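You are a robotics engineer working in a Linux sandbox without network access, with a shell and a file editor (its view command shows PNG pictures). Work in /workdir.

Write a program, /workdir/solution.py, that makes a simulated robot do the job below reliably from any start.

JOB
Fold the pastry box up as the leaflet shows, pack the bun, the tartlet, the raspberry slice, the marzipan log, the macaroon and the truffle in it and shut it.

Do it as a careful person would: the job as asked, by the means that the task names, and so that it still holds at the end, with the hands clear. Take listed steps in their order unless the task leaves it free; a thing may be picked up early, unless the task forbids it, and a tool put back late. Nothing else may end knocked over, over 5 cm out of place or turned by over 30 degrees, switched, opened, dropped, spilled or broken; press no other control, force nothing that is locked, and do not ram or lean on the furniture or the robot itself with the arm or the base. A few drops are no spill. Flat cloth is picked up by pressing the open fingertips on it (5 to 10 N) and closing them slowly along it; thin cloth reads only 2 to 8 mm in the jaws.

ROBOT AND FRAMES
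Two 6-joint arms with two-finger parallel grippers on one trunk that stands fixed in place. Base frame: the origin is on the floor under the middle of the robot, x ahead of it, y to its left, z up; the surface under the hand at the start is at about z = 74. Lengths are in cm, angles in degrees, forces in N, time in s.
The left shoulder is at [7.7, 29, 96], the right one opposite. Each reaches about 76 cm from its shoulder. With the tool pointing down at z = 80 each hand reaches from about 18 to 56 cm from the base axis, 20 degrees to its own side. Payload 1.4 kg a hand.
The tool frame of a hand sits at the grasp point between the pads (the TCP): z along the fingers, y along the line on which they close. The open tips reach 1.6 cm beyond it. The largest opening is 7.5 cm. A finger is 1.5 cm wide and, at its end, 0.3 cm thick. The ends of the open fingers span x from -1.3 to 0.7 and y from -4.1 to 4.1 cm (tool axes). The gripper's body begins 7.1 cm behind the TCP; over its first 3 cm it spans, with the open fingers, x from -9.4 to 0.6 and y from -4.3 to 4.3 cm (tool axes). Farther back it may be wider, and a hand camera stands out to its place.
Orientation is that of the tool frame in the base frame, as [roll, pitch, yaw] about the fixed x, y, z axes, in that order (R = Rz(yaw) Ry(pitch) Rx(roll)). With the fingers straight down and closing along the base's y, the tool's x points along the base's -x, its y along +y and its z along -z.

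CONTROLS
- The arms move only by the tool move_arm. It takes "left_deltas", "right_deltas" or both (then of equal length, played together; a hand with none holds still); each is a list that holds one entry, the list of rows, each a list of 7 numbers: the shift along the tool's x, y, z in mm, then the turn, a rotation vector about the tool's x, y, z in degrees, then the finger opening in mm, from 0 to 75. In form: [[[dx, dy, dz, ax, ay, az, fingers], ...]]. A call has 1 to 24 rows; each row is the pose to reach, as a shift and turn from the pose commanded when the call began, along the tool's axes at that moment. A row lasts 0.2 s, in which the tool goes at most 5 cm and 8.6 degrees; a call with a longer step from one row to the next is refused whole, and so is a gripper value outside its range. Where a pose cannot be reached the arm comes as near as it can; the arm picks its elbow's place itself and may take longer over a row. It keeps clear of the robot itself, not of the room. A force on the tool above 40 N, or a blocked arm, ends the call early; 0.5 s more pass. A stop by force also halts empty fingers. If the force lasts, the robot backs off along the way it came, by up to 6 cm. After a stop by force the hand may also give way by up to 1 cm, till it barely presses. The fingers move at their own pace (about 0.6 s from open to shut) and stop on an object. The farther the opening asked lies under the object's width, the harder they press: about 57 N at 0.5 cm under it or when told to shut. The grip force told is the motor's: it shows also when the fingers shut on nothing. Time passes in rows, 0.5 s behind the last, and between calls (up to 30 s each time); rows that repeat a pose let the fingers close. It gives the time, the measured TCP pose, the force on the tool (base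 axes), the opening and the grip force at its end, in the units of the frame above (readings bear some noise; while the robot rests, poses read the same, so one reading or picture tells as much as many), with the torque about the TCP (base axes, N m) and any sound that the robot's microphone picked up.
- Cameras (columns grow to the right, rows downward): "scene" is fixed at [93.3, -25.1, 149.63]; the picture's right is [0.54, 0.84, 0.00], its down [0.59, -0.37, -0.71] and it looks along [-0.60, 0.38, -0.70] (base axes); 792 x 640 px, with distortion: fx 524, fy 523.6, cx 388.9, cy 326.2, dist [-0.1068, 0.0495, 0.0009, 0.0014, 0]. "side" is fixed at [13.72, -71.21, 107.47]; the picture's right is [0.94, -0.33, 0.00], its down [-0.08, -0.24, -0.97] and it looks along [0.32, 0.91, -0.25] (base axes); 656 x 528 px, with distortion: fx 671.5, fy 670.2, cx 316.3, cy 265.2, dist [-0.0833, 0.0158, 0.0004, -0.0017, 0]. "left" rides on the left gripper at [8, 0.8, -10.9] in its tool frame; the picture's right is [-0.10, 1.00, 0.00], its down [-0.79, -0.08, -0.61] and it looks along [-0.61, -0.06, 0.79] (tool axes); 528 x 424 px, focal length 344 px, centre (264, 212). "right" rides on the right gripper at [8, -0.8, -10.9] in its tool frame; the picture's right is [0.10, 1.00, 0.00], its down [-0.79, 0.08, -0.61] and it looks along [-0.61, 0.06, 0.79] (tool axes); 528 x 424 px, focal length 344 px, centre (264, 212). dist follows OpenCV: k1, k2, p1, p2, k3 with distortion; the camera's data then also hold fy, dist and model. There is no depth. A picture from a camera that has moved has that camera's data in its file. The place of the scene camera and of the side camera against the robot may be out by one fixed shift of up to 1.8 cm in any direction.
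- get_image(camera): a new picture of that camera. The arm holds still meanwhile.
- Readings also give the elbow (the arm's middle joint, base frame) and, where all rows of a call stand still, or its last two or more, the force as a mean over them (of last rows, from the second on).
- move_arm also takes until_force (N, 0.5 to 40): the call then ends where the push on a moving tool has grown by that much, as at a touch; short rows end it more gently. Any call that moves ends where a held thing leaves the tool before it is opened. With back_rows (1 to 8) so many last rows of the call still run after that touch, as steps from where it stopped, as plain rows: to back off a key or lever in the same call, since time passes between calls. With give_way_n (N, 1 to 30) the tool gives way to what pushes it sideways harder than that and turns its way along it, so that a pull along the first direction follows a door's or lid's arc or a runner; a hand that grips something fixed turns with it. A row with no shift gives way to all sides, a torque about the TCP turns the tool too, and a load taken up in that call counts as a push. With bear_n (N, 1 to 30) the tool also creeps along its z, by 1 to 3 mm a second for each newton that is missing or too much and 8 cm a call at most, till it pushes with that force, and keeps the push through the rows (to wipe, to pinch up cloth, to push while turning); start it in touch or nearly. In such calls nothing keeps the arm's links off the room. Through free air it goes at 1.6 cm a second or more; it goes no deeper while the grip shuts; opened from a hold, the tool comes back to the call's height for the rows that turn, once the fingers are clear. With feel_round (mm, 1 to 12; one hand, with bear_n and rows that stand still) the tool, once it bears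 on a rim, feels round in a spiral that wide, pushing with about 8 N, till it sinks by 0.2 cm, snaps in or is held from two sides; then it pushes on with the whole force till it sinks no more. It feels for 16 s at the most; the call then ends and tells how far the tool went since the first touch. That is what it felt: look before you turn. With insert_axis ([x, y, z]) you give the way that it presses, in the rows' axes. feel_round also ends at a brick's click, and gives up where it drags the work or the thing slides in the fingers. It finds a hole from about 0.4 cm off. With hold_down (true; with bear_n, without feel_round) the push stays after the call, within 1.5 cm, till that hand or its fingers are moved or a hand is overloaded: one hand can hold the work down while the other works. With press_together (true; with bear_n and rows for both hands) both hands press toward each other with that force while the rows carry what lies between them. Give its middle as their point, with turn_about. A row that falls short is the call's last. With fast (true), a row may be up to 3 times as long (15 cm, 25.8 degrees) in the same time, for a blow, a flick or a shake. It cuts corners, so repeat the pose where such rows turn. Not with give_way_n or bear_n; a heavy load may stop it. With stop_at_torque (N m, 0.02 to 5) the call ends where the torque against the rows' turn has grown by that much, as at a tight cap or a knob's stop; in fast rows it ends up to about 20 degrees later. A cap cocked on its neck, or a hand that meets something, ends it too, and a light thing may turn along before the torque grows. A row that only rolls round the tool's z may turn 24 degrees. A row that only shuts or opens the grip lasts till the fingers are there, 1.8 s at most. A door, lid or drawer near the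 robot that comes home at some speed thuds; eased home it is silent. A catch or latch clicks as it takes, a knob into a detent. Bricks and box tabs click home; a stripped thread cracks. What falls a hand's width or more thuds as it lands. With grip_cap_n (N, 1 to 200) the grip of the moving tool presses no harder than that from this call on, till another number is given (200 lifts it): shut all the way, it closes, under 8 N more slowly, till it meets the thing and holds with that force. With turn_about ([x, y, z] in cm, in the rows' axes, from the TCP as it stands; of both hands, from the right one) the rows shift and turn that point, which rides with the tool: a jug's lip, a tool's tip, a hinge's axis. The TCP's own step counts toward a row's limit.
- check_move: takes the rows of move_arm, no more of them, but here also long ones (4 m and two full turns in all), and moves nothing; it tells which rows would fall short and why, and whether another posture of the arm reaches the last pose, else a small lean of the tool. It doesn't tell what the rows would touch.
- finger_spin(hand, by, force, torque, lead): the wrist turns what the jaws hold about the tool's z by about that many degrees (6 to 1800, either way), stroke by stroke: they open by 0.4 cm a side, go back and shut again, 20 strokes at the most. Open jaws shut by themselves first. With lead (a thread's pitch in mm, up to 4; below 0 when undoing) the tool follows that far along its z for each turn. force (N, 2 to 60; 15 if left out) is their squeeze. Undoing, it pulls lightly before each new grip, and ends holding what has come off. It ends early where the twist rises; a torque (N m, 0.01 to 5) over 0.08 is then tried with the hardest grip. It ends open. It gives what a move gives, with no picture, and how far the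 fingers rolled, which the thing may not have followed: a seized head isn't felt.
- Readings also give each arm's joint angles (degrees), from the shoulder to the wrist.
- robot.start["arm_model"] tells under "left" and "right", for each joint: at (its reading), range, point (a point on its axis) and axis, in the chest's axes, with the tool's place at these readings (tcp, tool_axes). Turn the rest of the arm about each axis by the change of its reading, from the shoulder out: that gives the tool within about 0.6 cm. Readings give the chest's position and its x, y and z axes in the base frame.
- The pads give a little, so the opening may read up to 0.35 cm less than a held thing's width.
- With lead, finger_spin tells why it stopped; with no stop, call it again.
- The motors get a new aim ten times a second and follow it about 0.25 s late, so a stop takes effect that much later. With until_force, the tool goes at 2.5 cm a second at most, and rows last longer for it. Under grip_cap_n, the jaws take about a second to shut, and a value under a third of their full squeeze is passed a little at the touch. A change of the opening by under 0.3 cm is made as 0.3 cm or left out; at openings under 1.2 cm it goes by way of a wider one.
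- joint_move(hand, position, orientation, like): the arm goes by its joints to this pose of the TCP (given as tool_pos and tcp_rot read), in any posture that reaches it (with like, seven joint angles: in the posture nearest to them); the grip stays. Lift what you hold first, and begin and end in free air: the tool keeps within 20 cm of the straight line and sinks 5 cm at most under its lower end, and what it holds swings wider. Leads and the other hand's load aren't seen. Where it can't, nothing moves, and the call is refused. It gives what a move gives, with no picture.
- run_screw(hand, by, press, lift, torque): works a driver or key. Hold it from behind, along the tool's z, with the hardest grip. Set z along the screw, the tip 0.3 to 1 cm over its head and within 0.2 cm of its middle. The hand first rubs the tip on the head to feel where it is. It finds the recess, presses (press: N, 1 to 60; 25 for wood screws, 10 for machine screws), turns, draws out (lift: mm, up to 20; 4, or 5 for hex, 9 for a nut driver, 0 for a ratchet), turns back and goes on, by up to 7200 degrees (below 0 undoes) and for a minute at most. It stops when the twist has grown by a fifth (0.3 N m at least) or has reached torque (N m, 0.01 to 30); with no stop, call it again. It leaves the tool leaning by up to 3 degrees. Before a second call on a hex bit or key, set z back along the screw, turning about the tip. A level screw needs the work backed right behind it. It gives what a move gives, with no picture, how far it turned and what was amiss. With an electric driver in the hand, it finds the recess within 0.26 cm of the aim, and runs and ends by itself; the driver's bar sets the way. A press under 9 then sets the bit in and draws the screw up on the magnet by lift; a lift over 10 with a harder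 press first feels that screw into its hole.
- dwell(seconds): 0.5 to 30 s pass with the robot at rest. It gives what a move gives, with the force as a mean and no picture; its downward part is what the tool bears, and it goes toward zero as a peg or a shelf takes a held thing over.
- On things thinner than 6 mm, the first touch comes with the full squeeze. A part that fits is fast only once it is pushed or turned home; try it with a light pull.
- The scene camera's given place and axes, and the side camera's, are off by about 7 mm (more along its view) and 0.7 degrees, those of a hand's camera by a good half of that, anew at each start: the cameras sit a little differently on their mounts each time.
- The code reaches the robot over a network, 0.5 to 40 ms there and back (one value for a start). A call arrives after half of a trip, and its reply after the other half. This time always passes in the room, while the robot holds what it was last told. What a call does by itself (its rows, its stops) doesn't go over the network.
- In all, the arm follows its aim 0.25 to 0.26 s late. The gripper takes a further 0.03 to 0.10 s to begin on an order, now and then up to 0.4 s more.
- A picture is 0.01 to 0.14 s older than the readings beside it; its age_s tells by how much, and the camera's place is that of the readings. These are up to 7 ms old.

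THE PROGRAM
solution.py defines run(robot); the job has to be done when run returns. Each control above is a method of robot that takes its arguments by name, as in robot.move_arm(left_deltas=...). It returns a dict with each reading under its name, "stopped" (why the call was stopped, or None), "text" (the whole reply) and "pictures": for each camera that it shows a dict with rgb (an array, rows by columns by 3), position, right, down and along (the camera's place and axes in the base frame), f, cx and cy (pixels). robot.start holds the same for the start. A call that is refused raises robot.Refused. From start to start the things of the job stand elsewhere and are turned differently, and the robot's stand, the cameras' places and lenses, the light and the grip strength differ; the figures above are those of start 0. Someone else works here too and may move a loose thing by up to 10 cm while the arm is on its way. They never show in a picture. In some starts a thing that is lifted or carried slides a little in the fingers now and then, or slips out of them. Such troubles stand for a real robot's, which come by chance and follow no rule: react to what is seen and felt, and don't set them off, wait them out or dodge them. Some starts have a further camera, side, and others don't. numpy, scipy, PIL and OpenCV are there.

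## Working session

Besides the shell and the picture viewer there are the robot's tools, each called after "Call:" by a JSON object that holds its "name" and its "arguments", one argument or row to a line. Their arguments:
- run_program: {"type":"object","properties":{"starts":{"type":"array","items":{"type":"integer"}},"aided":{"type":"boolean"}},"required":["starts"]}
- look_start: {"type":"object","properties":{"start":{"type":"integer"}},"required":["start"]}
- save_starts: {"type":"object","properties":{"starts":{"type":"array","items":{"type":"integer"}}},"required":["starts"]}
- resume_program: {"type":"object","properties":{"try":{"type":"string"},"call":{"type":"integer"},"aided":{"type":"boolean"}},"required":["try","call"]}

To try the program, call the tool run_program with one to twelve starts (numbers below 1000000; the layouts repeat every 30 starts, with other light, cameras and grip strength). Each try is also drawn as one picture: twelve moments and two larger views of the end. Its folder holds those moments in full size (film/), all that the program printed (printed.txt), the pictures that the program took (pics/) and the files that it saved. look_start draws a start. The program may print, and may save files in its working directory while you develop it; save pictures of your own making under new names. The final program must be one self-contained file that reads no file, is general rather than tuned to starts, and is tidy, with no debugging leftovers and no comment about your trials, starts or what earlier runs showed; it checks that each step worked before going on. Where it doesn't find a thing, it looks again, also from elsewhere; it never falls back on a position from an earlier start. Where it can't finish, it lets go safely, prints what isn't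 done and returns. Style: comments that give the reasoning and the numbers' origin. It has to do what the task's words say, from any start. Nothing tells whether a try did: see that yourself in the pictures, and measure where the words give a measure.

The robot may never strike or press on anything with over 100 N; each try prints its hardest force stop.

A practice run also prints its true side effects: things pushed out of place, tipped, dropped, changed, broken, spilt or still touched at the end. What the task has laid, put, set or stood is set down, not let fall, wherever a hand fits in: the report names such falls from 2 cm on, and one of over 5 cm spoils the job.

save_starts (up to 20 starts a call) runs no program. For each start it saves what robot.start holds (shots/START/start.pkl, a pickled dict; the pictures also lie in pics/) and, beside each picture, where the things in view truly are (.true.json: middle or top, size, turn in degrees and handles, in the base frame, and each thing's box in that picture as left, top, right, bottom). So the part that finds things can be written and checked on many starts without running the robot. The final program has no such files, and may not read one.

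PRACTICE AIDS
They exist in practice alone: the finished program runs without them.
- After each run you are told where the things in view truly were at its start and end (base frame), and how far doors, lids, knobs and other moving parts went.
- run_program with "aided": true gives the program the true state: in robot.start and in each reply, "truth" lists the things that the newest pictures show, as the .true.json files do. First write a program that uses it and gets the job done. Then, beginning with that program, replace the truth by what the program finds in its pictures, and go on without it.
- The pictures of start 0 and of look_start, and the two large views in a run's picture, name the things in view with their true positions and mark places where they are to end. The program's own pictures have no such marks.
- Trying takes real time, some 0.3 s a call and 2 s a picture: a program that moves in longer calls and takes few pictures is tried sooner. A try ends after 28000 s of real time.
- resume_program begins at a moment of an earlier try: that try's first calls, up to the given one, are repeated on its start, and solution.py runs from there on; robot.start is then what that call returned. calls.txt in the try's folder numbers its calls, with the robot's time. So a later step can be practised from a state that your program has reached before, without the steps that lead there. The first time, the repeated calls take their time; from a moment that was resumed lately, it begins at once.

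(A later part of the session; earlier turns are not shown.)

```bash
cd /workdir && cat src/00_head.py src/10_arm.py
```

```text
"""Fold the pastry box, pack six pastries in it and shut it.

Units are cm, degrees, N and N m.  A hand's pose is that of the point midway between the ends of its
fingertips, in the base frame, as corrected by the calibration that the program makes at its start.
"""
import re
from collections import namedtuple
from contextlib import suppress

import cv2
import numpy as np
from scipy.ndimage import distance_transform_edt
from scipy.sparse import coo_matrix
from scipy.sparse.csgraph import dijkstra
from scipy.spatial.transform import Rotation

TABLE = 74.0                      # the task's figure; the calibration takes up what it is out by
X, Y, UP = np.eye(3)
DOWN = np.diag([-1.0, 1.0, -1.0])  # the tool's axes with the fingers straight down


class Trouble(Exception):
    """A step went wrong in a way that another attempt may mend."""


class GiveUp(Exception):
    """The job can't be finished."""


def unit(v):
    v = np.asarray(v, float)
    return v / np.linalg.norm(v)


def turn(axis, degrees):
    return cv2.Rodrigues(np.radians(degrees) * np.asarray(axis, float))[0]


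def turn_vector(R):
    return Rotation.from_matrix(R).as_rotvec(degrees=True)


def yaw_turns(degrees):
    """Turns about the vertical, for an array of angles."""
    c, s = np.cos(np.radians(degrees)), np.sin(np.radians(degrees))
    o = np.zeros_like(c)
    return np.stack([c, -s, o, s, c, o, o, o, o + 1], -1).reshape(np.shape(c) + (3, 3))


def sin(degrees):
    return np.sin(np.radians(degrees))


def cos(degrees):
    return np.cos(np.radians(degrees))


def wrap(degrees):
    return (degrees + 180) % 360 - 180


def grid(*axes):
    """All combinations of the given values, one to a row."""
    return np.stack(np.meshgrid(*axes, indexing="ij"), -1).reshape(-1, len(axes))


def pointing_down(closing):
    """The tool's axes with the fingers straight down, closing along the given level direction."""
    y = unit(closing)
    return np.column_stack([np.cross(y, -UP), y, -UP])


# ---------------------------------------------------------------------------------------- the arms

# Link sizes are those of the robot's arm model.  The arm is a turret, three parallel pitch joints
# and a two-joint wrist; the fingertips lie 4.4 cm off the last joint's axis.
UPPER_ARM, FOREARM, WRIST_DROP = 26.4, np.array([24.5, 0, 6.0]), 7.4
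WRIST_TO_TIP = np.array([4.4, 0, 18.23])
TCP_TO_TIP = np.array([0, 0, 1.6])
STRETCH = 51.3                                         # shoulder to pitch joint, just short of straight
RANGE = np.array([[-140, -88, -88, -178, -88, -118], [140, 118, 85, -4, 88, 118.0]])
PLATFORM = 15, 93                                      # its front edge (x) and its top (z)
STIFFNESS = np.array([80, 80, 80, 10, 10, 10.0])       # N m/rad: joint lag against the force read

# The left hand's camera in the tool frame (from the tips); the right one is its mirror image.
CAMERA_PLACE = np.array([8.01, 0.79, -12.54])
CAMERA_AXES = np.array([[-.0975, .9952, 0], [-.7869, -.077, -.6122], [-.6093, -.0598, .7907]]).T

# What the calibration seeks, and how large each part is apt to be: six joint offsets, a shift of
# the arm's foot, and a shift and a turn of the camera on its mount.
CALIBRATION_SPREAD = np.array([.5, .7, .7, 3, 2, 4, 1.5, 1.5, .8, .4, .4, .4, .4, .4, .4])

# A pose to reach with an opening in cm, and the force (acting at a point) and moment that the hand
# is to exert there.
Step = namedtuple("Step", "tip R opening force at moment", defaults=(None, None, None))


def chain(foot, q):
    """Tip pose, joint axes and points on them, for the joint angles q."""
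    R = turn(UP, q[0])
    p = foot + R @ (2 * X)
    axes, points = [UP], [foot]
    for angle, link in zip(q[1:4], (UPPER_ARM * UP, FOREARM, -WRIST_DROP * UP)):
        axes.append(R[:, 1])
        points.append(p)
        R = R @ turn(Y, angle)
        p = p + R @ link
    axes.append(R[:, 0])
    R = R @ turn(X, q[4])
    axes.append(R[:, 2])
    R = R @ turn(UP, q[5]) @ DOWN
    return p + R @ WRIST_TO_TIP, R, np.array(axes), np.array(points + [p, p])


def solve_chain(foot, tip, R):
    """Joint angles for tip poses (arrays of them, too) and the stretch that they ask of the arm."""
    w = tip - R @ WRIST_TO_TIP - foot
    turret = np.degrees(np.arctan2(w[..., 1], w[..., 0]))
    M = yaw_turns(-turret) @ R @ DOWN
    pitch = np.degrees(np.arctan2(M[..., 0, 2], M[..., 2, 2]))
    sway = np.degrees(np.arcsin(np.clip(-M[..., 1, 2], -1, 1)))
    spin = np.degrees(np.arctan2(M[..., 1, 0], M[..., 1, 1]))
    out = np.hypot(w[..., 0], w[..., 1]) - 2 + WRIST_DROP * sin(pitch)
    up = w[..., 2] + WRIST_DROP * cos(pitch)
    stretch, fore = np.hypot(out, up), np.linalg.norm(FOREARM)
    bend = np.arccos(np.clip((stretch ** 2 - UPPER_ARM ** 2 - fore ** 2) / (2 * UPPER_ARM * fore), -1, 1))
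    shoulder = np.degrees(np.arctan2(out, up) - np.arctan2(fore * np.sin(bend), UPPER_ARM + fore * np.cos(bend)))
    elbow = np.degrees(bend - np.arctan2(FOREARM[0], FOREARM[2]))
    return np.stack([turret, shoulder, elbow, pitch - shoulder - elbow, sway, spin], -1), stretch


class Arm:
    """One arm: its readings, its calibration and the pose that it was last told."""

    def __init__(self, side, start):
        self.side = side
        sign = 1 if side == "left" else -1
        self.foot = np.array([6, 30 * sign, 95.99])
        self.camera_place = CAMERA_PLACE * [1, sign, 1]
        self.camera_axes = CAMERA_AXES * np.outer([1, sign, 1], [sign, 1, 1])
        self.calibration = np.zeros(15)
        self.read(start)
        self.aim, self.sure = self.read_pose, True        # the last command, and whether it is known exactly
        self.aim_opening = min(self.opening, 7.5)

    def read(self, reply):
        get = lambda name: reply[f"{self.side}_{name}"]
        R = Rotation.from_euler("xyz", get("tcp_rot"), degrees=True).as_matrix()
        self.read_pose = np.array(get("tool_pos")), R
        self.joints = solve_chain(self.foot, self.read_pose[0] + R @ TCP_TO_TIP, R)[0]
        self.opening, self.grip, self.force = get("opening"), get("grasp_force"), np.array(get("force"))
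        self.posture = get("joint angles")

    def pose(self, joints=None, calibration=None):
        c = self.calibration if calibration is None else calibration
        return chain(self.foot + c[6:9], (self.joints if joints is None else joints) + c[:6])[:2]

    def camera(self, joints=None, calibration=None):
        c = self.calibration if calibration is None else calibration
        tip, R = self.pose(joints, c)
        return tip + R @ (self.camera_place + c[9:12]), R @ turn(c[12:], 1) @ self.camera_axes

    def parts(self):
        """Corners of convex bodies that cover the arm: two fingers (wedges), the hand, the links."""
        tip, R, _, joints = chain(self.foot + self.calibration[6:9], self.joints + self.calibration[:6])
        finger = np.array([(.7, 0, 0), (-.6, 0, 0), (.7, .3, 0), (-.6, .3, 0), (.7, 0, -8.6), (.7, 2.8, -8.6),
                           (.7, 2.8, -6.9), (-9.4, 0, -6.9), (-9.4, 2.8, -6.9)]) + self.opening / 2 * Y
        hand = [finger, finger * [1, -1, 1], grid((-9.4, 1), (-5, 5), (-18, -8.6)), grid((0, 10), (-3, 3), (-16, -10))]
        link = grid(*[(-3.5, 3.5)] * 3)
        return [tip + part @ R.T for part in hand] + [np.r_[a + link, b + link] for a, b in zip(joints[1:4], joints[2:5])]

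    def joints_for(self, tip, R):
        q, stretch = solve_chain(self.foot + self.calibration[6:9], tip, R)
        return q - self.calibration[:6], stretch

    def margin(self, tip, R):
        """How far poses lie within the arm's range, in degrees (1 cm of stretch or of room counts as 4)."""
        q, stretch = self.joints_for(tip, R)
        low, high = self.limits()
        return np.minimum(4 * np.minimum(STRETCH - stretch, self.room(tip, R, q)), np.minimum(q - low, high - q).min(-1))

    def room(self, tip, R, q):
        """The room that the controller has left between the hand and the platform under the shoulders.
        The balls are those that match the answers of check_move."""
        wrist, pitch = tip - R @ WRIST_TO_TIP, q[..., 1:4].sum(-1)
        joint = wrist + WRIST_DROP * np.stack([sin(pitch) * cos(q[..., 0]), sin(pitch) * sin(q[..., 0]), cos(pitch)], -1)
        balls = [(wrist, 7), (joint, 7), (tip + R @ self.camera_place, 5)] + [(tip + R @ [-4.4, y, -10], 6) for y in (4, -4)]
        return np.min([np.minimum(np.hypot(np.maximum(p[..., 0] - PLATFORM[0], 0), np.maximum(p[..., 2] - PLATFORM[1], 0)),
                                  np.linalg.norm((p - self.foot)[..., :2], axis=-1) - 5) - radius for p, radius in balls], 0)

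    def limits(self):
        """The stops hold for the true angles, and the controller minds them in the read ones."""
        return RANGE[0] - np.minimum(self.calibration[:6], 0), RANGE[1] - np.maximum(self.calibration[:6], 0)

    def strain(self, step):
        """How far a step's force puts the command from the hand.  At about 1 the arm counts as blocked."""
        (p, R), (p0, R0) = self.command(step), self.command(step._replace(force=None))
        return max(np.linalg.norm(p - p0) / 15, np.linalg.norm(turn_vector(R @ R0.T)) / 28)

    def command(self, step):
        """The TCP pose to ask for.  The joints are springs, so a force is had by aiming each joint
        beyond its place by the torque that the force needs there."""
        q = self.joints_for(step.tip, step.R)[0]
        if step.force is not None:
            _, _, axes, points = chain(self.foot + self.calibration[6:9], q + self.calibration[:6])
            at = step.tip if step.at is None else step.at
            torque = np.cross(axes, at - points) @ step.force / 100
            if step.moment is not None:
                torque = torque + axes @ step.moment
            q = q + np.degrees(torque / STIFFNESS)
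        tip, R = chain(self.foot, q)[:2]
        return tip - R @ TCP_TO_TIP, R

    def rows(self, commands, pace):
        """Commands (place, axes, opening) cut into rows; a pace of 1 is just under the limit of 5 cm and
        8.6 degrees a row."""
        (p0, R0), rows = self.aim, []
        for p, R, opening in commands:
            change = turn_vector(R0.T @ R)
            count = int(max(np.linalg.norm(p - p0) / 4.7, np.linalg.norm(change) / 8.2) / pace) + 1
            rows += [(p0 + (p - p0) * k / count, R0 @ turn(change, k / count), opening) for k in range(1, count + 1)]
            p0, R0 = p, R
        return rows

    def deltas(self, rows):
        p0, R0 = self.aim
        return [[*map(float, 10 * R0.T @ (p - p0)), *map(float, turn_vector(R0.T @ R)), float(np.clip(10 * opening, 0, 75))]
                for p, R, opening in rows]


class Body:
    """Both arms, and the calls that move them."""

    def __init__(self, robot):
        self.robot = robot
        self.left, self.right = Arm("left", robot.start), Arm("right", robot.start)
        self.heard = ""

    def take(self, reply):
        self.left.read(reply)
        self.right.read(reply)
        self.heard += reply["text"]
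        return reply

    def stopped(self, moving, before):
        """A stop sets both arms' commands to where the hands were at that moment."""
        for arm in (self.left, self.right):
            arm.aim, arm.sure = arm.read_pose if arm is moving else before[arm], False

    def move(self, arm, steps, pace=0.7, carrying=False, **options):
        """Runs one arm through the steps.  A stop or a pose out of reach is Trouble.  The robot also stops
        when card merely slides between the fingers; that counts only while `carrying`."""
        other = self.right if arm is self.left else self.left
        plans, kept = {arm: arm.rows([(*arm.command(step), step.opening) for step in steps], pace)}, other.aim
        for _ in range(8):
            while plans[arm]:
                count, before = min(len(plans[arm]), 24), {a: a.read_pose for a in (arm, other)}
                parts = {a: (rows + rows[-1:] * count)[:count] for a, rows in plans.items()}
                reply = self.take(self.robot.move_arm(**{a.side + "_deltas": [a.deltas(rows)] for a, rows in parts.items()}, **options))
                for a, rows in parts.items():
                    a.aim, a.aim_opening = rows[-1][:2], rows[-1][2]
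                if reply["stopped"]:
                    break
                if "out of reach" in reply["text"]:
                    arm.aim, arm.sure = arm.read_pose, False
                    raise Trouble(f"the {arm.side} hand fell short of a pose")
                plans = {arm: plans[arm][24:]}
            else:
                return
            self.stopped(arm, before)
            slipped = re.search(r"in row (\d+).*left the tool", reply["stopped"])
            if carrying or not slipped:
                break
            again = other.rows([(*kept, other.aim_opening)], 1)
            rest = plans[arm][int(slipped[1]) - 1:]
            plans = {arm: arm.rows(rest + rest[-1:] * (len(again) - len(rest)), 1), other: again}
        raise Trouble(reply["stopped"])

    def anchor(self, arm):
        """Moves are counted from the last command, which a stop leaves known to half a centimetre only.
        A joint move names its pose outright, and so makes it exact again.  Only in free air."""
        place, R = arm.aim
        try:
            reply = self.take(self.robot.joint_move(hand=arm.side, position=place.tolist(), like=arm.posture,
                                                    orientation=Rotation.from_matrix(R).as_euler("xyz", degrees=True).tolist()))
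            arm.sure = not reply["stopped"]
        except self.robot.Refused:
            arm.aim = arm.read_pose

    def settle(self, arm, step):
        """Friction leaves the wrist joints up to 2 degrees short.  Aiming as far beyond brings them
        home, and the same friction then keeps them there."""
        goal = arm.joints_for(step.tip, step.R)[0]
        if np.linalg.norm(arm.pose()[0] - step.tip) > 0.25 or abs(goal - arm.joints).max() > 1:
            beyond = Step(*arm.pose(goal + np.clip(goal - arm.joints, -3, 3)), step.opening)
            self.move(arm, [beyond] * 3 + [step])

    def wait(self, seconds):
        before = {arm: arm.read_pose for arm in (self.left, self.right)}
        reply = self.take(self.robot.dwell(seconds=seconds))
        if reply["stopped"]:
            self.stopped(None, before)
            raise Trouble(reply["stopped"])

    def travel(self, arm, goal, height, **options):
        """To a pose by way of a safe height over the table.  The wrist joints go straight to their
        new angles, so that the last one unwinds the way that it can."""
        (tip, R), level = arm.pose(), TABLE + height
        over = lambda p: np.array([p[0], p[1], max(p[2], level)])
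        low, high = arm.limits()

        def reachable(p, R):
            """A leaning hand may have to come more upright at that height."""
            for _ in range(15):
                if arm.margin(p, R) > 2 or arm.joints_for(p, R)[0][3] < -60:
                    break
                R = turn(unit(np.cross(p - arm.foot, UP) * [1, 1, 0]), 3) @ R
            return np.clip(arm.joints_for(p, R)[0], low + 2, high - 2)

        q0, q1 = reachable(over(tip), R), reachable(over(goal.tip), goal.R)
        count = int(max(np.abs(q1 - q0).max() / 5.5, np.linalg.norm(goal.tip - tip) / 3.5)) + 1
        steps = [Step(*arm.pose(q0), arm.aim_opening)]
        if not arm.sure:
            self.move(arm, steps)
            self.anchor(arm)
        for share in np.arange(1, count + 1) / count:
            p, R = arm.pose(q0 + (q1 - q0) * share)
            steps.append(Step(*arm.pose(reachable(over(p), R)), goal.opening))
        self.move(arm, steps + [goal], pace=1, **options)
```

```bash
cd /workdir && cat src/55_fold.py
```

```text
# ----------------------------------------------------------------------------------------- folding

# All poses from here on are in the box's frame.  A crease that is held for some seconds keeps about
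# 0.62 of its angle beyond the first 6 degrees, so each fold goes far past its aim.
FREE_GRIP = 200                  # the cap that lifts the cap
FLIPS = (1, -1)                  # the two ways round in which a hand can close across a line
SKEWS = (0, 12, 22, 30)          # leaning about the closing line adds to the reach


def rest_after(angle):
    return 0.62 * (angle - 6)


def sink(press):
    """How far below the surface the tips read under a press: the pads and the links give."""
    return 0.2 + 0.022 * press


class Hinge(namedtuple("Hinge", "point out flip skew", defaults=(0,))):
    """Poses about a crease.  The flat flap lies along `out` from `point`; the hand closes across the
    crease, with its outer finger on the flap's side."""

    def step(self, u, z, roll, opening, anchor=0.0, press=0.0, share=None):
        """The hand rolled so that its outer finger rises.  The point that lies u outward of the crease
        and z above it is the inner tip (anchor -1), the outer one (1) or between; `share` says the same
        of where the hand presses down."""
        out = np.array(self.out, float)
        R = turn(np.cross(out, UP), roll) @ pointing_down(self.flip * out)
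        half = self.flip * R[:, 1] * opening / 2
        tip = self.point + u * out + z * UP - anchor * half - 0.65 * sin(self.skew) * R[:, 2]
        at = tip + (anchor if share is None else share) * half * (1 + 0.4 / max(opening, 2))
        return Step(tip, R @ turn(Y, -self.skew), opening, -press * UP, at)

    def gripping(self, angle, opening, depth=1.3, press=0.0):
        """The hand lined up with the flap at this angle, its tips `depth` from the crease."""
        return self.step(depth * cos(angle), depth * sin(angle), angle - 90, opening, press=press)._replace(at=np.array(self.point))


def hovering(step):
    return step._replace(tip=np.r_[step.tip[:2], max(step.tip[2], 7.5 + abs(step.R[2, 1]) * step.opening / 2)], force=None)


# Flaps that lie on the table: where the hand works on the crease, the way out, and the flap's length.
FLAPS = {
    "left side": ((-9.15, 0, 0), (-1, 0, 0), 4.8), "right side": ((9.15, 0, 0), (1, 0, 0), 4.8),
    "left lid wing": ((-8.67, 22, 0), (-1, 0, 0), 3.96), "right lid wing": ((8.67, 22, 0), (1, 0, 0), 3.96),
    "lid flap": ((0, 28.3, 0), (0, 1, 0), 3.97), "wall top": ((0, -12.96, 0), (0, -1, 0), 5.37),
}


def hinges(name):
    """At the wall top the fingers' plates have to pass between the ears, so they are set in the middle."""
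    point, out, _ = FLAPS[name]
    return [Hinge(tuple(point + (2.7 * flip * X if name == "wall top" else 0 * X)), out, flip) for flip in FLIPS]


def pinch_step(hinge, inside, roll, opening, press=22, share=-1.0, inward=5):
    """The inner tip presses on the card, `inside` the crease.  Its friction and the arm's inward push
    bear the squeeze."""
    step = hinge.step(-inside, HALF_CARD - sink(press) + 0.3 * sin(max(roll, 0)), roll, opening, -1, press, share)
    return step._replace(force=step.force - inward * np.array(hinge.out))


def pinch_poses(hinge, length):
    landing = pinch_step(hinge, 6.8 - length, 0, 7.5)
    return [hovering(landing), landing, pinch_step(hinge, 1.5, 26, length + 1.5)]


def pinch_up(job, hinge, length, angle, top=28, slack=0.7):
    """Lifts a flap off the table.  The inner tip holds the blank down inside the crease, the outer one
    squeezes on the flap's edge, and the hand rolls about the inner one.  The squeeze is too light to
    buckle the card."""
    arm, level = job.left, -2.3                           # the inner tip stands on card, the outer on the table
    reach, shut = length * cos(angle), length - slack
    inside = min(6.8 - reach, 2.4)
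    wide, snug = inside + reach + 0.7, inside + reach + 0.1
    job.approach(arm, hinge.step(-inside, max(1.2, length * sin(angle) + 0.6), level, wide, -1))
    # The fingers close under a light press only: under the full one they judder and jam.
    job.act(arm, [hinge.step(-inside, 0, level, wide, -1), pinch_step(hinge, inside, -3, wide, 7, -0.3, 0)], 0.2)
    job.act(arm, [pinch_step(hinge, inside, -3, snug, 7, -0.3, 0)] * 2 + [pinch_step(hinge, inside, -3, snug, share=-0.7, inward=0)], 0.25)
    job.act(arm, [pinch_step(hinge, inside, -3, snug, share=-0.7)._replace(opening=shut)] * 4, 0.3, grip_cap_n=11)
    for roll in np.linspace(0, top, 4)[1:]:
        inside = max(arm.opening - length + 0.1, 0)
        steps = [pinch_step(hinge, inside, roll, arm.opening, press, inward=press - 17) for press in range(22, 15, -1)]
        steps = [step for step in steps if job.fits(arm, step, 2) and arm.strain(job.box.step(step)) < 0.9]
        if not steps:
            break
        job.act(arm, [steps[0]._replace(opening=shut)], 0.15, grip_cap_n=11)
        job.wait(5 if roll == top else 1.5)
    # The press goes first: opening under it would wedge the inner tip into the table.
    job.act(arm, [hinge.step(-inside, 0.1, roll, arm.opening, -1)._replace(opening=shut)], 0.4)
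    job.act(arm, [hinge.step(-inside, 0.8, roll, min(arm.opening + 1.5, 7.5), -1), hinge.step(-inside, 2.5, 10, 7.5, -1), hinge.step(-inside, 7, 0, 7.5, -1)],
            grip_cap_n=FREE_GRIP)


def overfold_poses(hinge, length, top):
    return [hinge.step(length + 1.5, 2, -12, 5, 1), hinge.gripping(78, 0), hinge.gripping(top, 0, press=6), hinge.gripping(90, 4, 8)]


def overfold(job, hinge, length, angle, top, least=1.2):
    """Takes a raised flap by its faces, the tips `least` from the crease, and folds it to `top`.
    Pressing down at the crease keeps the rest of the box from tipping up."""
    arm = job.left
    lean = next((a for a in np.arange(np.clip(70 - angle, 0, 25), 0, -2) if job.fits(arm, hinge.step(length + 1, 3, -a, 5, 1))), 0)
    # The outer tip goes as far under the flap as the table lets it.
    u, z = length * cos(angle), length * sin(angle)
    overlap = min(z / cos(lean) - 0.1, length - least)
    u, z = u - overlap * sin(lean), z - overlap * cos(lean) - 0.2
    opening = min(overlap * np.tan(np.radians(abs(90 - lean - angle))) + 2.6, 7)
    outside = lambda gap, back: hinge.step(u + gap + back * sin(lean), z + back * cos(lean), -lean, opening, 1)
    job.approach(arm, outside(0.9, overlap + 1))
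    job.act(arm, [outside(0.9, 0), outside(0, 0)], 0.3)
    # The shutting fingers draw the flap into line with them, and the blank slides to suit.
    job.box.place[:2] += (job.box.R @ hinge.out)[:2] * (u - z * np.tan(np.radians(lean)) - opening / 2 / cos(lean))
    depth = length - overlap
    job.act(arm, [hinge.gripping(90 - lean, 0, (z + opening / 2 * sin(lean)) / cos(lean))] * 2 + [hinge.gripping(90 - lean, 0, depth)] * 3)
    if arm.opening < 0.08:                                # card reads 0.2
        raise Trouble("the fingers missed a flap")
    hold = 8
    if overlap < 2:
        top, hold = min(top, 105), 3                      # too little in hand for the full fold
    top = next((a for a in range(top, 70, -1) if job.fits(arm, hinge.gripping(a, 0, depth), 1)), 70)
    job.act(arm, [hinge.gripping(a, 0, depth, press=6) for a in np.linspace(90 - lean, top, 6)], 0.5)
    job.wait(hold)
    loose = max(rest_after(top) + 10, 90 - lean)
    job.act(arm, [hinge.gripping(a, 0, depth, press=3) for a in np.linspace(top, loose, 4)]
            + [hinge.gripping(loose, 4, depth)] * 2 + [hinge.gripping(loose, 4, length + 1.5), hinge.gripping(90, 4, 8)])


def flatten_step(hinge, length, angle, z, press=0.0, wider=0.0):
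    """The hand astride a flap, the inner tip standing a flap's length inside the crease and the outer
    pad on the flap's back."""
    inside, roll = length + 0.1, np.clip(angle - 80, 3, 28)
    if angle > 90 + roll:
        opening = (HALF_CARD * (1 + cos(angle)) + inside * sin(angle)) / sin(angle - roll)
    else:
        opening = inside * cos(roll) + length * cos(angle - roll) + HALF_CARD
    return hinge.step(-inside - press * roll / 860, z, roll, min(opening + wider, 7.5), -1, press)


def flatten_poses(hinge, length):
    return [flatten_step(hinge, length, 75, 7, 0, 1.2), flatten_step(hinge, length, 160, 0, 16)]


def flatten(job, hinge, length, angle, top=160):
    """Squeezes a standing flap down further than a hand that holds it could lean.  It gets within about
    8 degrees of `top`."""
    at, low = lambda *a: flatten_step(hinge, length, *a), HALF_CARD - sink(16) + 0.1
    job.approach(job.left, at(angle, 6, 0, 1.2))
    job.act(job.left, [at(angle, 1, 0, 1.2), at(angle, 0.2, 0, 1.2), at(angle, low, 16, 1.2), at(angle, low, 16, 0.6)], 0.3)
    job.act(job.left, [at(a, low, 16) for a in np.repeat(np.linspace(angle, top, 12), 2)], 0.3)
    job.wait(8)
    job.act(job.left, [at(top, 0.2)] * 2 + [at(a, 0.5) for a in np.linspace(top, 90, 5)] + [at(90, 1, 0, 1), at(90, 7, 0, 1)], 0.5)


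def holding(flip, skew, y, roll, press):
    """Shut fingertips that press the box on the table, or hover 2 cm over that spot.  The fingers'
    plates are set in the middle of the box, where they pass between the ears."""
    return Hinge((flip * (2.7 - 0.115 * skew), y, 0), (0, -1, 0), flip, skew).step(0, HALF_CARD - sink(press) if press else 2, roll, 0, 0, press)


def hold_need(arm, *spot):
    return Need(arm, {(flip, skew, *spot): [hovering(holding(flip, skew, *spot, 0)), holding(flip, skew, *spot, 17)]
                      for skew in SKEWS for flip in FLIPS})


def hold_down(job, arm, way):
    job.approach(arm, holding(*way, 0))
    job.act(arm, [holding(*way, 4), holding(*way, 17)], 0.25)


def let_go(job, arm, way):
    job.act(arm, [holding(*way, 0), hovering(holding(*way, 0))], 0.4)


# The ears: the corner that each turns about, and how far it is folded.  The front ones are to lean
# on the front wall, and the back ones must not overhang the back wall's crease.
EARS = {"right back ear": (1, 1, 153), "left back ear": (-1, 1, 153), "left front ear": (-1, -1, 130), "right front ear": (1, -1, 130)}


def ear_step(name, flip, angle, opening, z=2.6):
    """The grip is far enough out for the fingers' plates to pass over the side wall."""
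    sx, sy, _ = EARS[name]
    along = turn(UP, angle * sx * sy) @ (sy * Y)
    return Step(np.array([9.15 * sx, 7.82 * sy, z]) + along * (3.4 if flip > 0 else 4.8), pointing_down(flip * np.cross(UP, along)), opening)


def ear_need(arm, name):
    return Need(arm, {flip: [ear_step(name, flip, 0, 3, 7.5)] + [ear_step(name, flip, a, 0) for a in np.linspace(0, EARS[name][2] - 6, 6)]
                      for flip in FLIPS})


def fold_ear(job, name, flip):
    arm, angle, at = job.left, job.box.angles[name], lambda *a: ear_step(name, flip, *a)
    job.approach(arm, at(angle, 3.4, 6.5))
    job.act(arm, [at(angle, 3.4)] + [at(angle, 0)] * 4, 0.5)
    if arm.opening < 0.08:
        raise Trouble(f"the fingers missed the {name}")
    top = next((a for a in range(EARS[name][2], 90, -2) if job.fits(arm, at(a, 0), 1)), 90)
    job.act(arm, [at(a, 0) for a in np.linspace(angle, top, 22)])
    job.wait(8)
    rest = job.box.angles[name] = rest_after(top)
    job.act(arm, [at(a, 0) for a in np.linspace(top, rest, 8)] + [at(rest, 2.5)] * 3 + [at(rest, 2.5, 8)])


# ---------------------------------------------------------------------------------- the front wall

# The wall top and the inner wall, creased beforehand, stand up from the front wall like a hook.  The
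# left hand holds the base down.  The right one raises the wall against the ears with its outer
# finger, and closes the other over the hook to push it down inside, till its tabs click into the base.

def forward(angle):
    """The direction of a front panel that is folded this far from flat."""
    return np.array([0, -cos(angle), sin(angle)])


def hook_step(way, front, angle, opening, depth=2.6, force=0.0):
    step = Hinge(-8.15 * Y + 4.81 * forward(front), (0, -1, 0), *way).gripping(angle, opening, depth)
    return step._replace(force=force * forward(front + 90), at=step.tip)


def scoop_step(way, y, z, lean, opening, inward=0.0, down=0.0):
    """The outer tip at (y, z)."""
    return Hinge((0, 0, 0), (0, -1, 0), *way).step(-y, z, -lean, opening, 1, 0, 0)._replace(force=inward * Y - down * UP)


def under_flap(crease, length, lean, opening, angle, push=0.0):
    """The outer tip 1.3 cm past a front panel's edge, whichever of the two touches first."""
    _, y, z = crease * Y + length * forward(angle) + HALF_CARD * forward(angle - 90) - 1.3 * forward(max(angle, 90 - lean))
    return y, max(z, 0.1), lean, opening, push * sin(angle), -push * cos(angle)


def under_hook(*args):
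    return under_flap(-12.96, 5.37, 48, 2, *args)


def under_wall(*args):
    return under_flap(-8.15, 4.81, 40, 7.5, *args)


def scoop_need(arm):
    poses = lambda way: [scoop_step(way, -21, 6, 48, 2), scoop_step(way, -20.5, 0.2, 48, 2), scoop_step(way, *under_hook(98))]
    return Need(arm, {(flip, skew): poses((flip, skew)) for skew in SKEWS for flip in FLIPS})


def scoop_hook(job, way):
    """Slips a fingertip under the inner wall and pushes it up.  A push on its end bends the crease that
    is farther from there; a grip on its faces would bend the nearer one, which has to stay straight."""
    arm, y, at = job.right, -12.96 - 5.37 * cos(job.hook()), lambda *a: scoop_step(way, *a)
    job.approach(arm, at(y - 2.5, 2.5, 48, 2))
    job.act(arm, [at(y - 1.8, 0.3, 48, 2), at(y - 1.5, 0, 48, 2, 0, 4), at(y + 0.8, 0, 48, 2, 3, 3)], 0.15)
    job.act(arm, [at(*under_hook(a, 4)) for a in np.linspace(max(job.hook(), 20), 98, 9)], 0.12)
    job.wait(5)
    job.act(arm, [at(*under_hook(a)) for a in (80, 60, 45)] + [at(-19, 4, 48, 2), at(-19.5, 7, 48, 2)], 0.4)


def on_wall(front, push):
    """The outer tip low on the wall, so that the inner one can come down far enough later."""
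    _, y, z = -8.15 * Y + 2.2 * forward(front) + HALF_CARD * forward(front - 90)
    return y, z, np.interp(front, (50, 90), (46, 58)), 7.5, push * sin(front), -push * cos(front) / 2


def tucking(top, inner, inward, down):
    """The outer tip on the upright wall and the inner one 3.9 cm along the inner wall."""
    _, y, z = 0.68 * forward(90 + top) + 3.9 * forward(90 + top + inner) + HALF_CARD * forward(top + inner) + [0, 0.15, 4.81]
    rise = max(z - 2.2, 0)
    return -8.3, z - rise, np.degrees(np.arctan2(rise, y)), np.hypot(rise, y), inward, down


def front_need(arm):
    def poses(way):
        return [hook_step(way, 0, 62, 4, 7), hook_step(way, 0, 62, 0), hook_step(way, 58, 90, 0), scoop_step(way, -14.5, 0.8, 40, 7.5),
                scoop_step(way, *on_wall(90, 0)), scoop_step(way, -8.3, 1, 0, 2.4), scoop_step(way, -9, 6.5, 10, 4)]
    return Need(arm, {(flip, skew): poses((flip, skew)) for skew in SKEWS for flip in FLIPS})


def lift_front(job, way, top=58):
    """Draws the front wall up by its hook, till it rests high enough for a fingertip to go under it."""
    arm, front, hook = job.right, job.box.angles["front wall"], job.hook()
    at = lambda *a, **k: hook_step(way, *a, **k)
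    angle = min(front + hook, 90)
    job.approach(arm, at(front, angle, 4, 7))
    job.act(arm, [at(front, angle, 4)] + [at(front, angle, 0)] * 4)
    if arm.opening < 0.08:
        raise Trouble("the fingers missed the inner wall")
    job.act(arm, [at(a, min(a + hook, 90), 0, force=4) for a in np.linspace(front, top, 6)], 0.3)
    job.wait(5)
    rest = rest_after(top)
    job.act(arm, [at(rest, 90, 0)] + [at(rest, 90, 4)] * 2 + [at(rest, 85, 4, 7)])


def raise_front(job, way):
    """Pushes the front wall upright once.  It springs back to about 52 degrees."""
    arm, front, at = job.right, job.box.angles["front wall"], lambda *a: scoop_step(way, *a)
    y, z = under_wall(front, 0)[:2]
    job.approach(arm, at(y - 3, z + 4, 40, 7.5))
    job.act(arm, [at(y - 2.2, z + 1, 40, 7.5), at(y - 1.7, z - 0.3, 40, 7.5)], 0.4)
    job.act(arm, [at(y, z - 0.2, 40, 7.5)], 0.2)
    job.act(arm, [at(*under_wall(a, 5)) for a in np.linspace(front, 90, 5)[1:]], 0.12)
    job.wait(4)
    job.act(arm, [at(*under_wall(a, 0)) for a in (80, 65, 50)] + [at(-13.5, 3.5, 40, 7.5), at(-14, 6, 40, 7.5)], 0.4)


def lock_front(job, way):
    arm, front, at = job.right, job.box.angles["front wall"], lambda *a: scoop_step(way, *a)
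    y, z = on_wall(front, 0)[:2]
    job.approach(arm, at(y - 4, z + 3, 46, 7.5))
    job.act(arm, [at(y - 2, z, 46, 7.5)], 0.4)
    job.act(arm, [at(*on_wall(a, 8)) for a in np.linspace(front, 90, 3)], 0.2)
    # The hook drags the ears inward as it comes over them; easing off once lets them spring back.
    path = [on_wall(90, 8)] + [tucking(*stage) for stage in (
        (50, 0, 8, 0), (90, 0, 8, 5), (90, 15, 8, 9), (75, 0, 8, 4), (90, 0, 8, 5), (90, 20, 8, 9), (90, 40, 6, 11), (90, 55, 4, 11), (90, 67, 3, 11))]
    for a, b in zip(path, path[1:]):
        job.act(arm, [at(*stage) for stage in np.linspace(a, b, 6)[1:]], 0.3)
    job.act(arm, [at(-8.3, 1, 0, 1, 0, 3)._replace(opening=0)] * 6)
    job.act(arm, [at(-9, 1.9, 0, 2.4)] * 3)
    job.act(arm, [at(-9.5, 1.9, 0, 6)] * 3 + [at(-9.5, 6.5, 10, 6)], 0.4)


# ----------------------------------------------------------------------- the back wall and the lid

def backward(angle):
    return np.array([0, cos(angle), sin(angle)])


def flap_step(flip, back, opening, depth=2.0):
    """A grip on the lid's flap, with the back wall and the lid raised as one by `back`."""
    return Hinge(8.15 * Y + 20.15 * backward(back), (0, 1, 0), flip).gripping(min(82 + back, 138), opening, depth)


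def push_step(skew, angle, along, slope, gap=0.0):
    """Shut fingertips, pointing down at `slope`, `along` cm up the outside of the lid, which stands at
    `angle` to the table.  The back wall takes 0.82 of that angle until it is upright.  While the lid is
    flatter than the fingers' backs (20 degrees), its end rests on them."""
    off = HALF_CARD + 0.3 + gap + (15.35 - along) * np.tan(np.radians(max(slope + 20 - angle, 0)))
    z = unit(skew * X - backward(slope))
    x = unit(-X + z * z[0])
    return Step(8.15 * Y + 4.8 * backward(min(0.82 * angle, 90)) + along * backward(angle) + off * backward(angle - 90),
                np.column_stack([x, np.cross(z, x), z]), 0)


def behind_lid(skew, angle):
    """The first poses of a push: over the lid's end, under it, and by its outside."""
    _, y, z = 8.15 * Y + 4.8 * backward(0.82 * angle) + 15.35 * backward(angle)
    near = push_step(skew, angle, 13, 40, 0.5)
    return [push_step(skew, angle, 13, 70)._replace(tip=np.array([0, y + 3.7, z + 7])),
            near._replace(tip=np.array([0, y + 2, max(near.tip[2], 4)])), near]


def raising_step(skew, angle):
    return push_step(skew, angle, np.interp(angle, (65, 90), (13, 12)), np.interp(angle, (40, 115), (40, 60)))


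def shutting_step(skew, angle):
    return push_step(skew, angle, np.interp(angle, (55, 100), (12, 9)), np.interp(angle, (55, 160), (42, 60)))


def tucker_step(way, y, z):
    return Hinge((0, 0, 0), (0, -1, 0), *way).step(-y, z, -45, 0)


def lid_needs(job):
    """What the left hand needs to lift the lid by its flap and to push it, and the right one to hold the
    base and to guide the flap in."""
    pushes = lambda skew: behind_lid(skew, 18) + [raising_step(skew, 115)] + [shutting_step(skew, a) for a in (100, 160, 192)]
    return [Need(job.left, {flip: [flap_step(flip, 0, 4, 6)] + [flap_step(flip, back, 0) for back in (0, 30, 60)] for flip in FLIPS}),
            Need(job.left, {skew: pushes(skew) for skew in (0.5, 0.4, 0.6, 0.3, 0.7)}),
            hold_need(job.right, -2.5, -22),
            Need(job.right, {(flip, skew): [tucker_step((flip, skew), *p) for p in ((-10, 4), (-6.4, 6.9))] for skew in SKEWS for flip in FLIPS})]


def lift_lid(job, flip):
    """Lifts the lid by its flap, till it rests high enough for the fingers to go under it."""
    arm, back, at = job.left, job.box.angles["back wall"], lambda *a: flap_step(flip, *a)
    job.approach(arm, at(back, 4, 6))
    job.act(arm, [at(back, 4)] + [at(back, 0)] * 4)
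    if arm.opening < 0.08:
        raise Trouble("the fingers missed the lid's flap")
    top = next((a for a in range(65, 40, -1) if job.fits(arm, at(a, 0), 1)), 40)
    job.act(arm, [at(a, 0) for a in np.linspace(back, top, 12)], 0.5)
    job.wait(5)
    job.act(arm, [at(a, 0) for a in np.linspace(top, 37, 6)] + [at(37, 4)] * 2 + [at(37, 4, 7)])


def get_behind_lid(job, skew):
    over, *under = behind_lid(skew, job.lid())
    job.approach(job.left, over)
    job.act(job.left, under, 0.5)


def leave_lid(job, skew, angle):
    over, under, _ = behind_lid(skew, angle)
    job.act(job.left, [under._replace(tip=under.tip + Y), over._replace(tip=over.tip + Y)], 0.5)


def raise_back(job, skew):
    start = job.lid()
    get_behind_lid(job, skew)
    job.act(job.left, [raising_step(skew, a) for a in np.linspace(start, 115, 14)], 0.3)
    job.wait(6)
    job.act(job.left, [raising_step(skew, a) for a in np.linspace(115, 45, 8)], 0.5)
    leave_lid(job, skew, 45)


def shut_lid(job, skew, way):
    """The left hand pushes the lid over, which trails it by 5 degrees.  The right one stops the box from
    sliding, and then presses the flap in as its edge comes down on the front wall."""
    left, right = job.left, job.right
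    push = lambda *angles: job.act(left, [shutting_step(skew, a) for a in angles], 0.15)
    tuck = lambda *points: job.act(right, [tucker_step(way, *p) for p in points], 0.15)
    job.approach(right, tucker_step(way, -10.5, 4.5))
    tuck((-8.6, 3.8))
    start = job.lid()
    get_behind_lid(job, skew)
    job.act(left, [shutting_step(skew, a) for a in np.linspace(start, 158, 18)], 0.25)
    push(163, 168)
    job.act(right, [tucker_step(way, -10, 4.5), tucker_step(way, -9.5, 6.9)], 0.3)
    tuck((-6.4, 6.9))
    push(174)
    tuck((-6.5, 5.7))
    push(179)
    tuck((-9.5, 6.5))
    push(185, 192)
    job.wait(8)
    push(185, 178)
    job.act(right, [tucker_step(way, -14, 9)])
    job.act(left, [push_step(skew, 178, 9, 60, 5)], 0.15)
```

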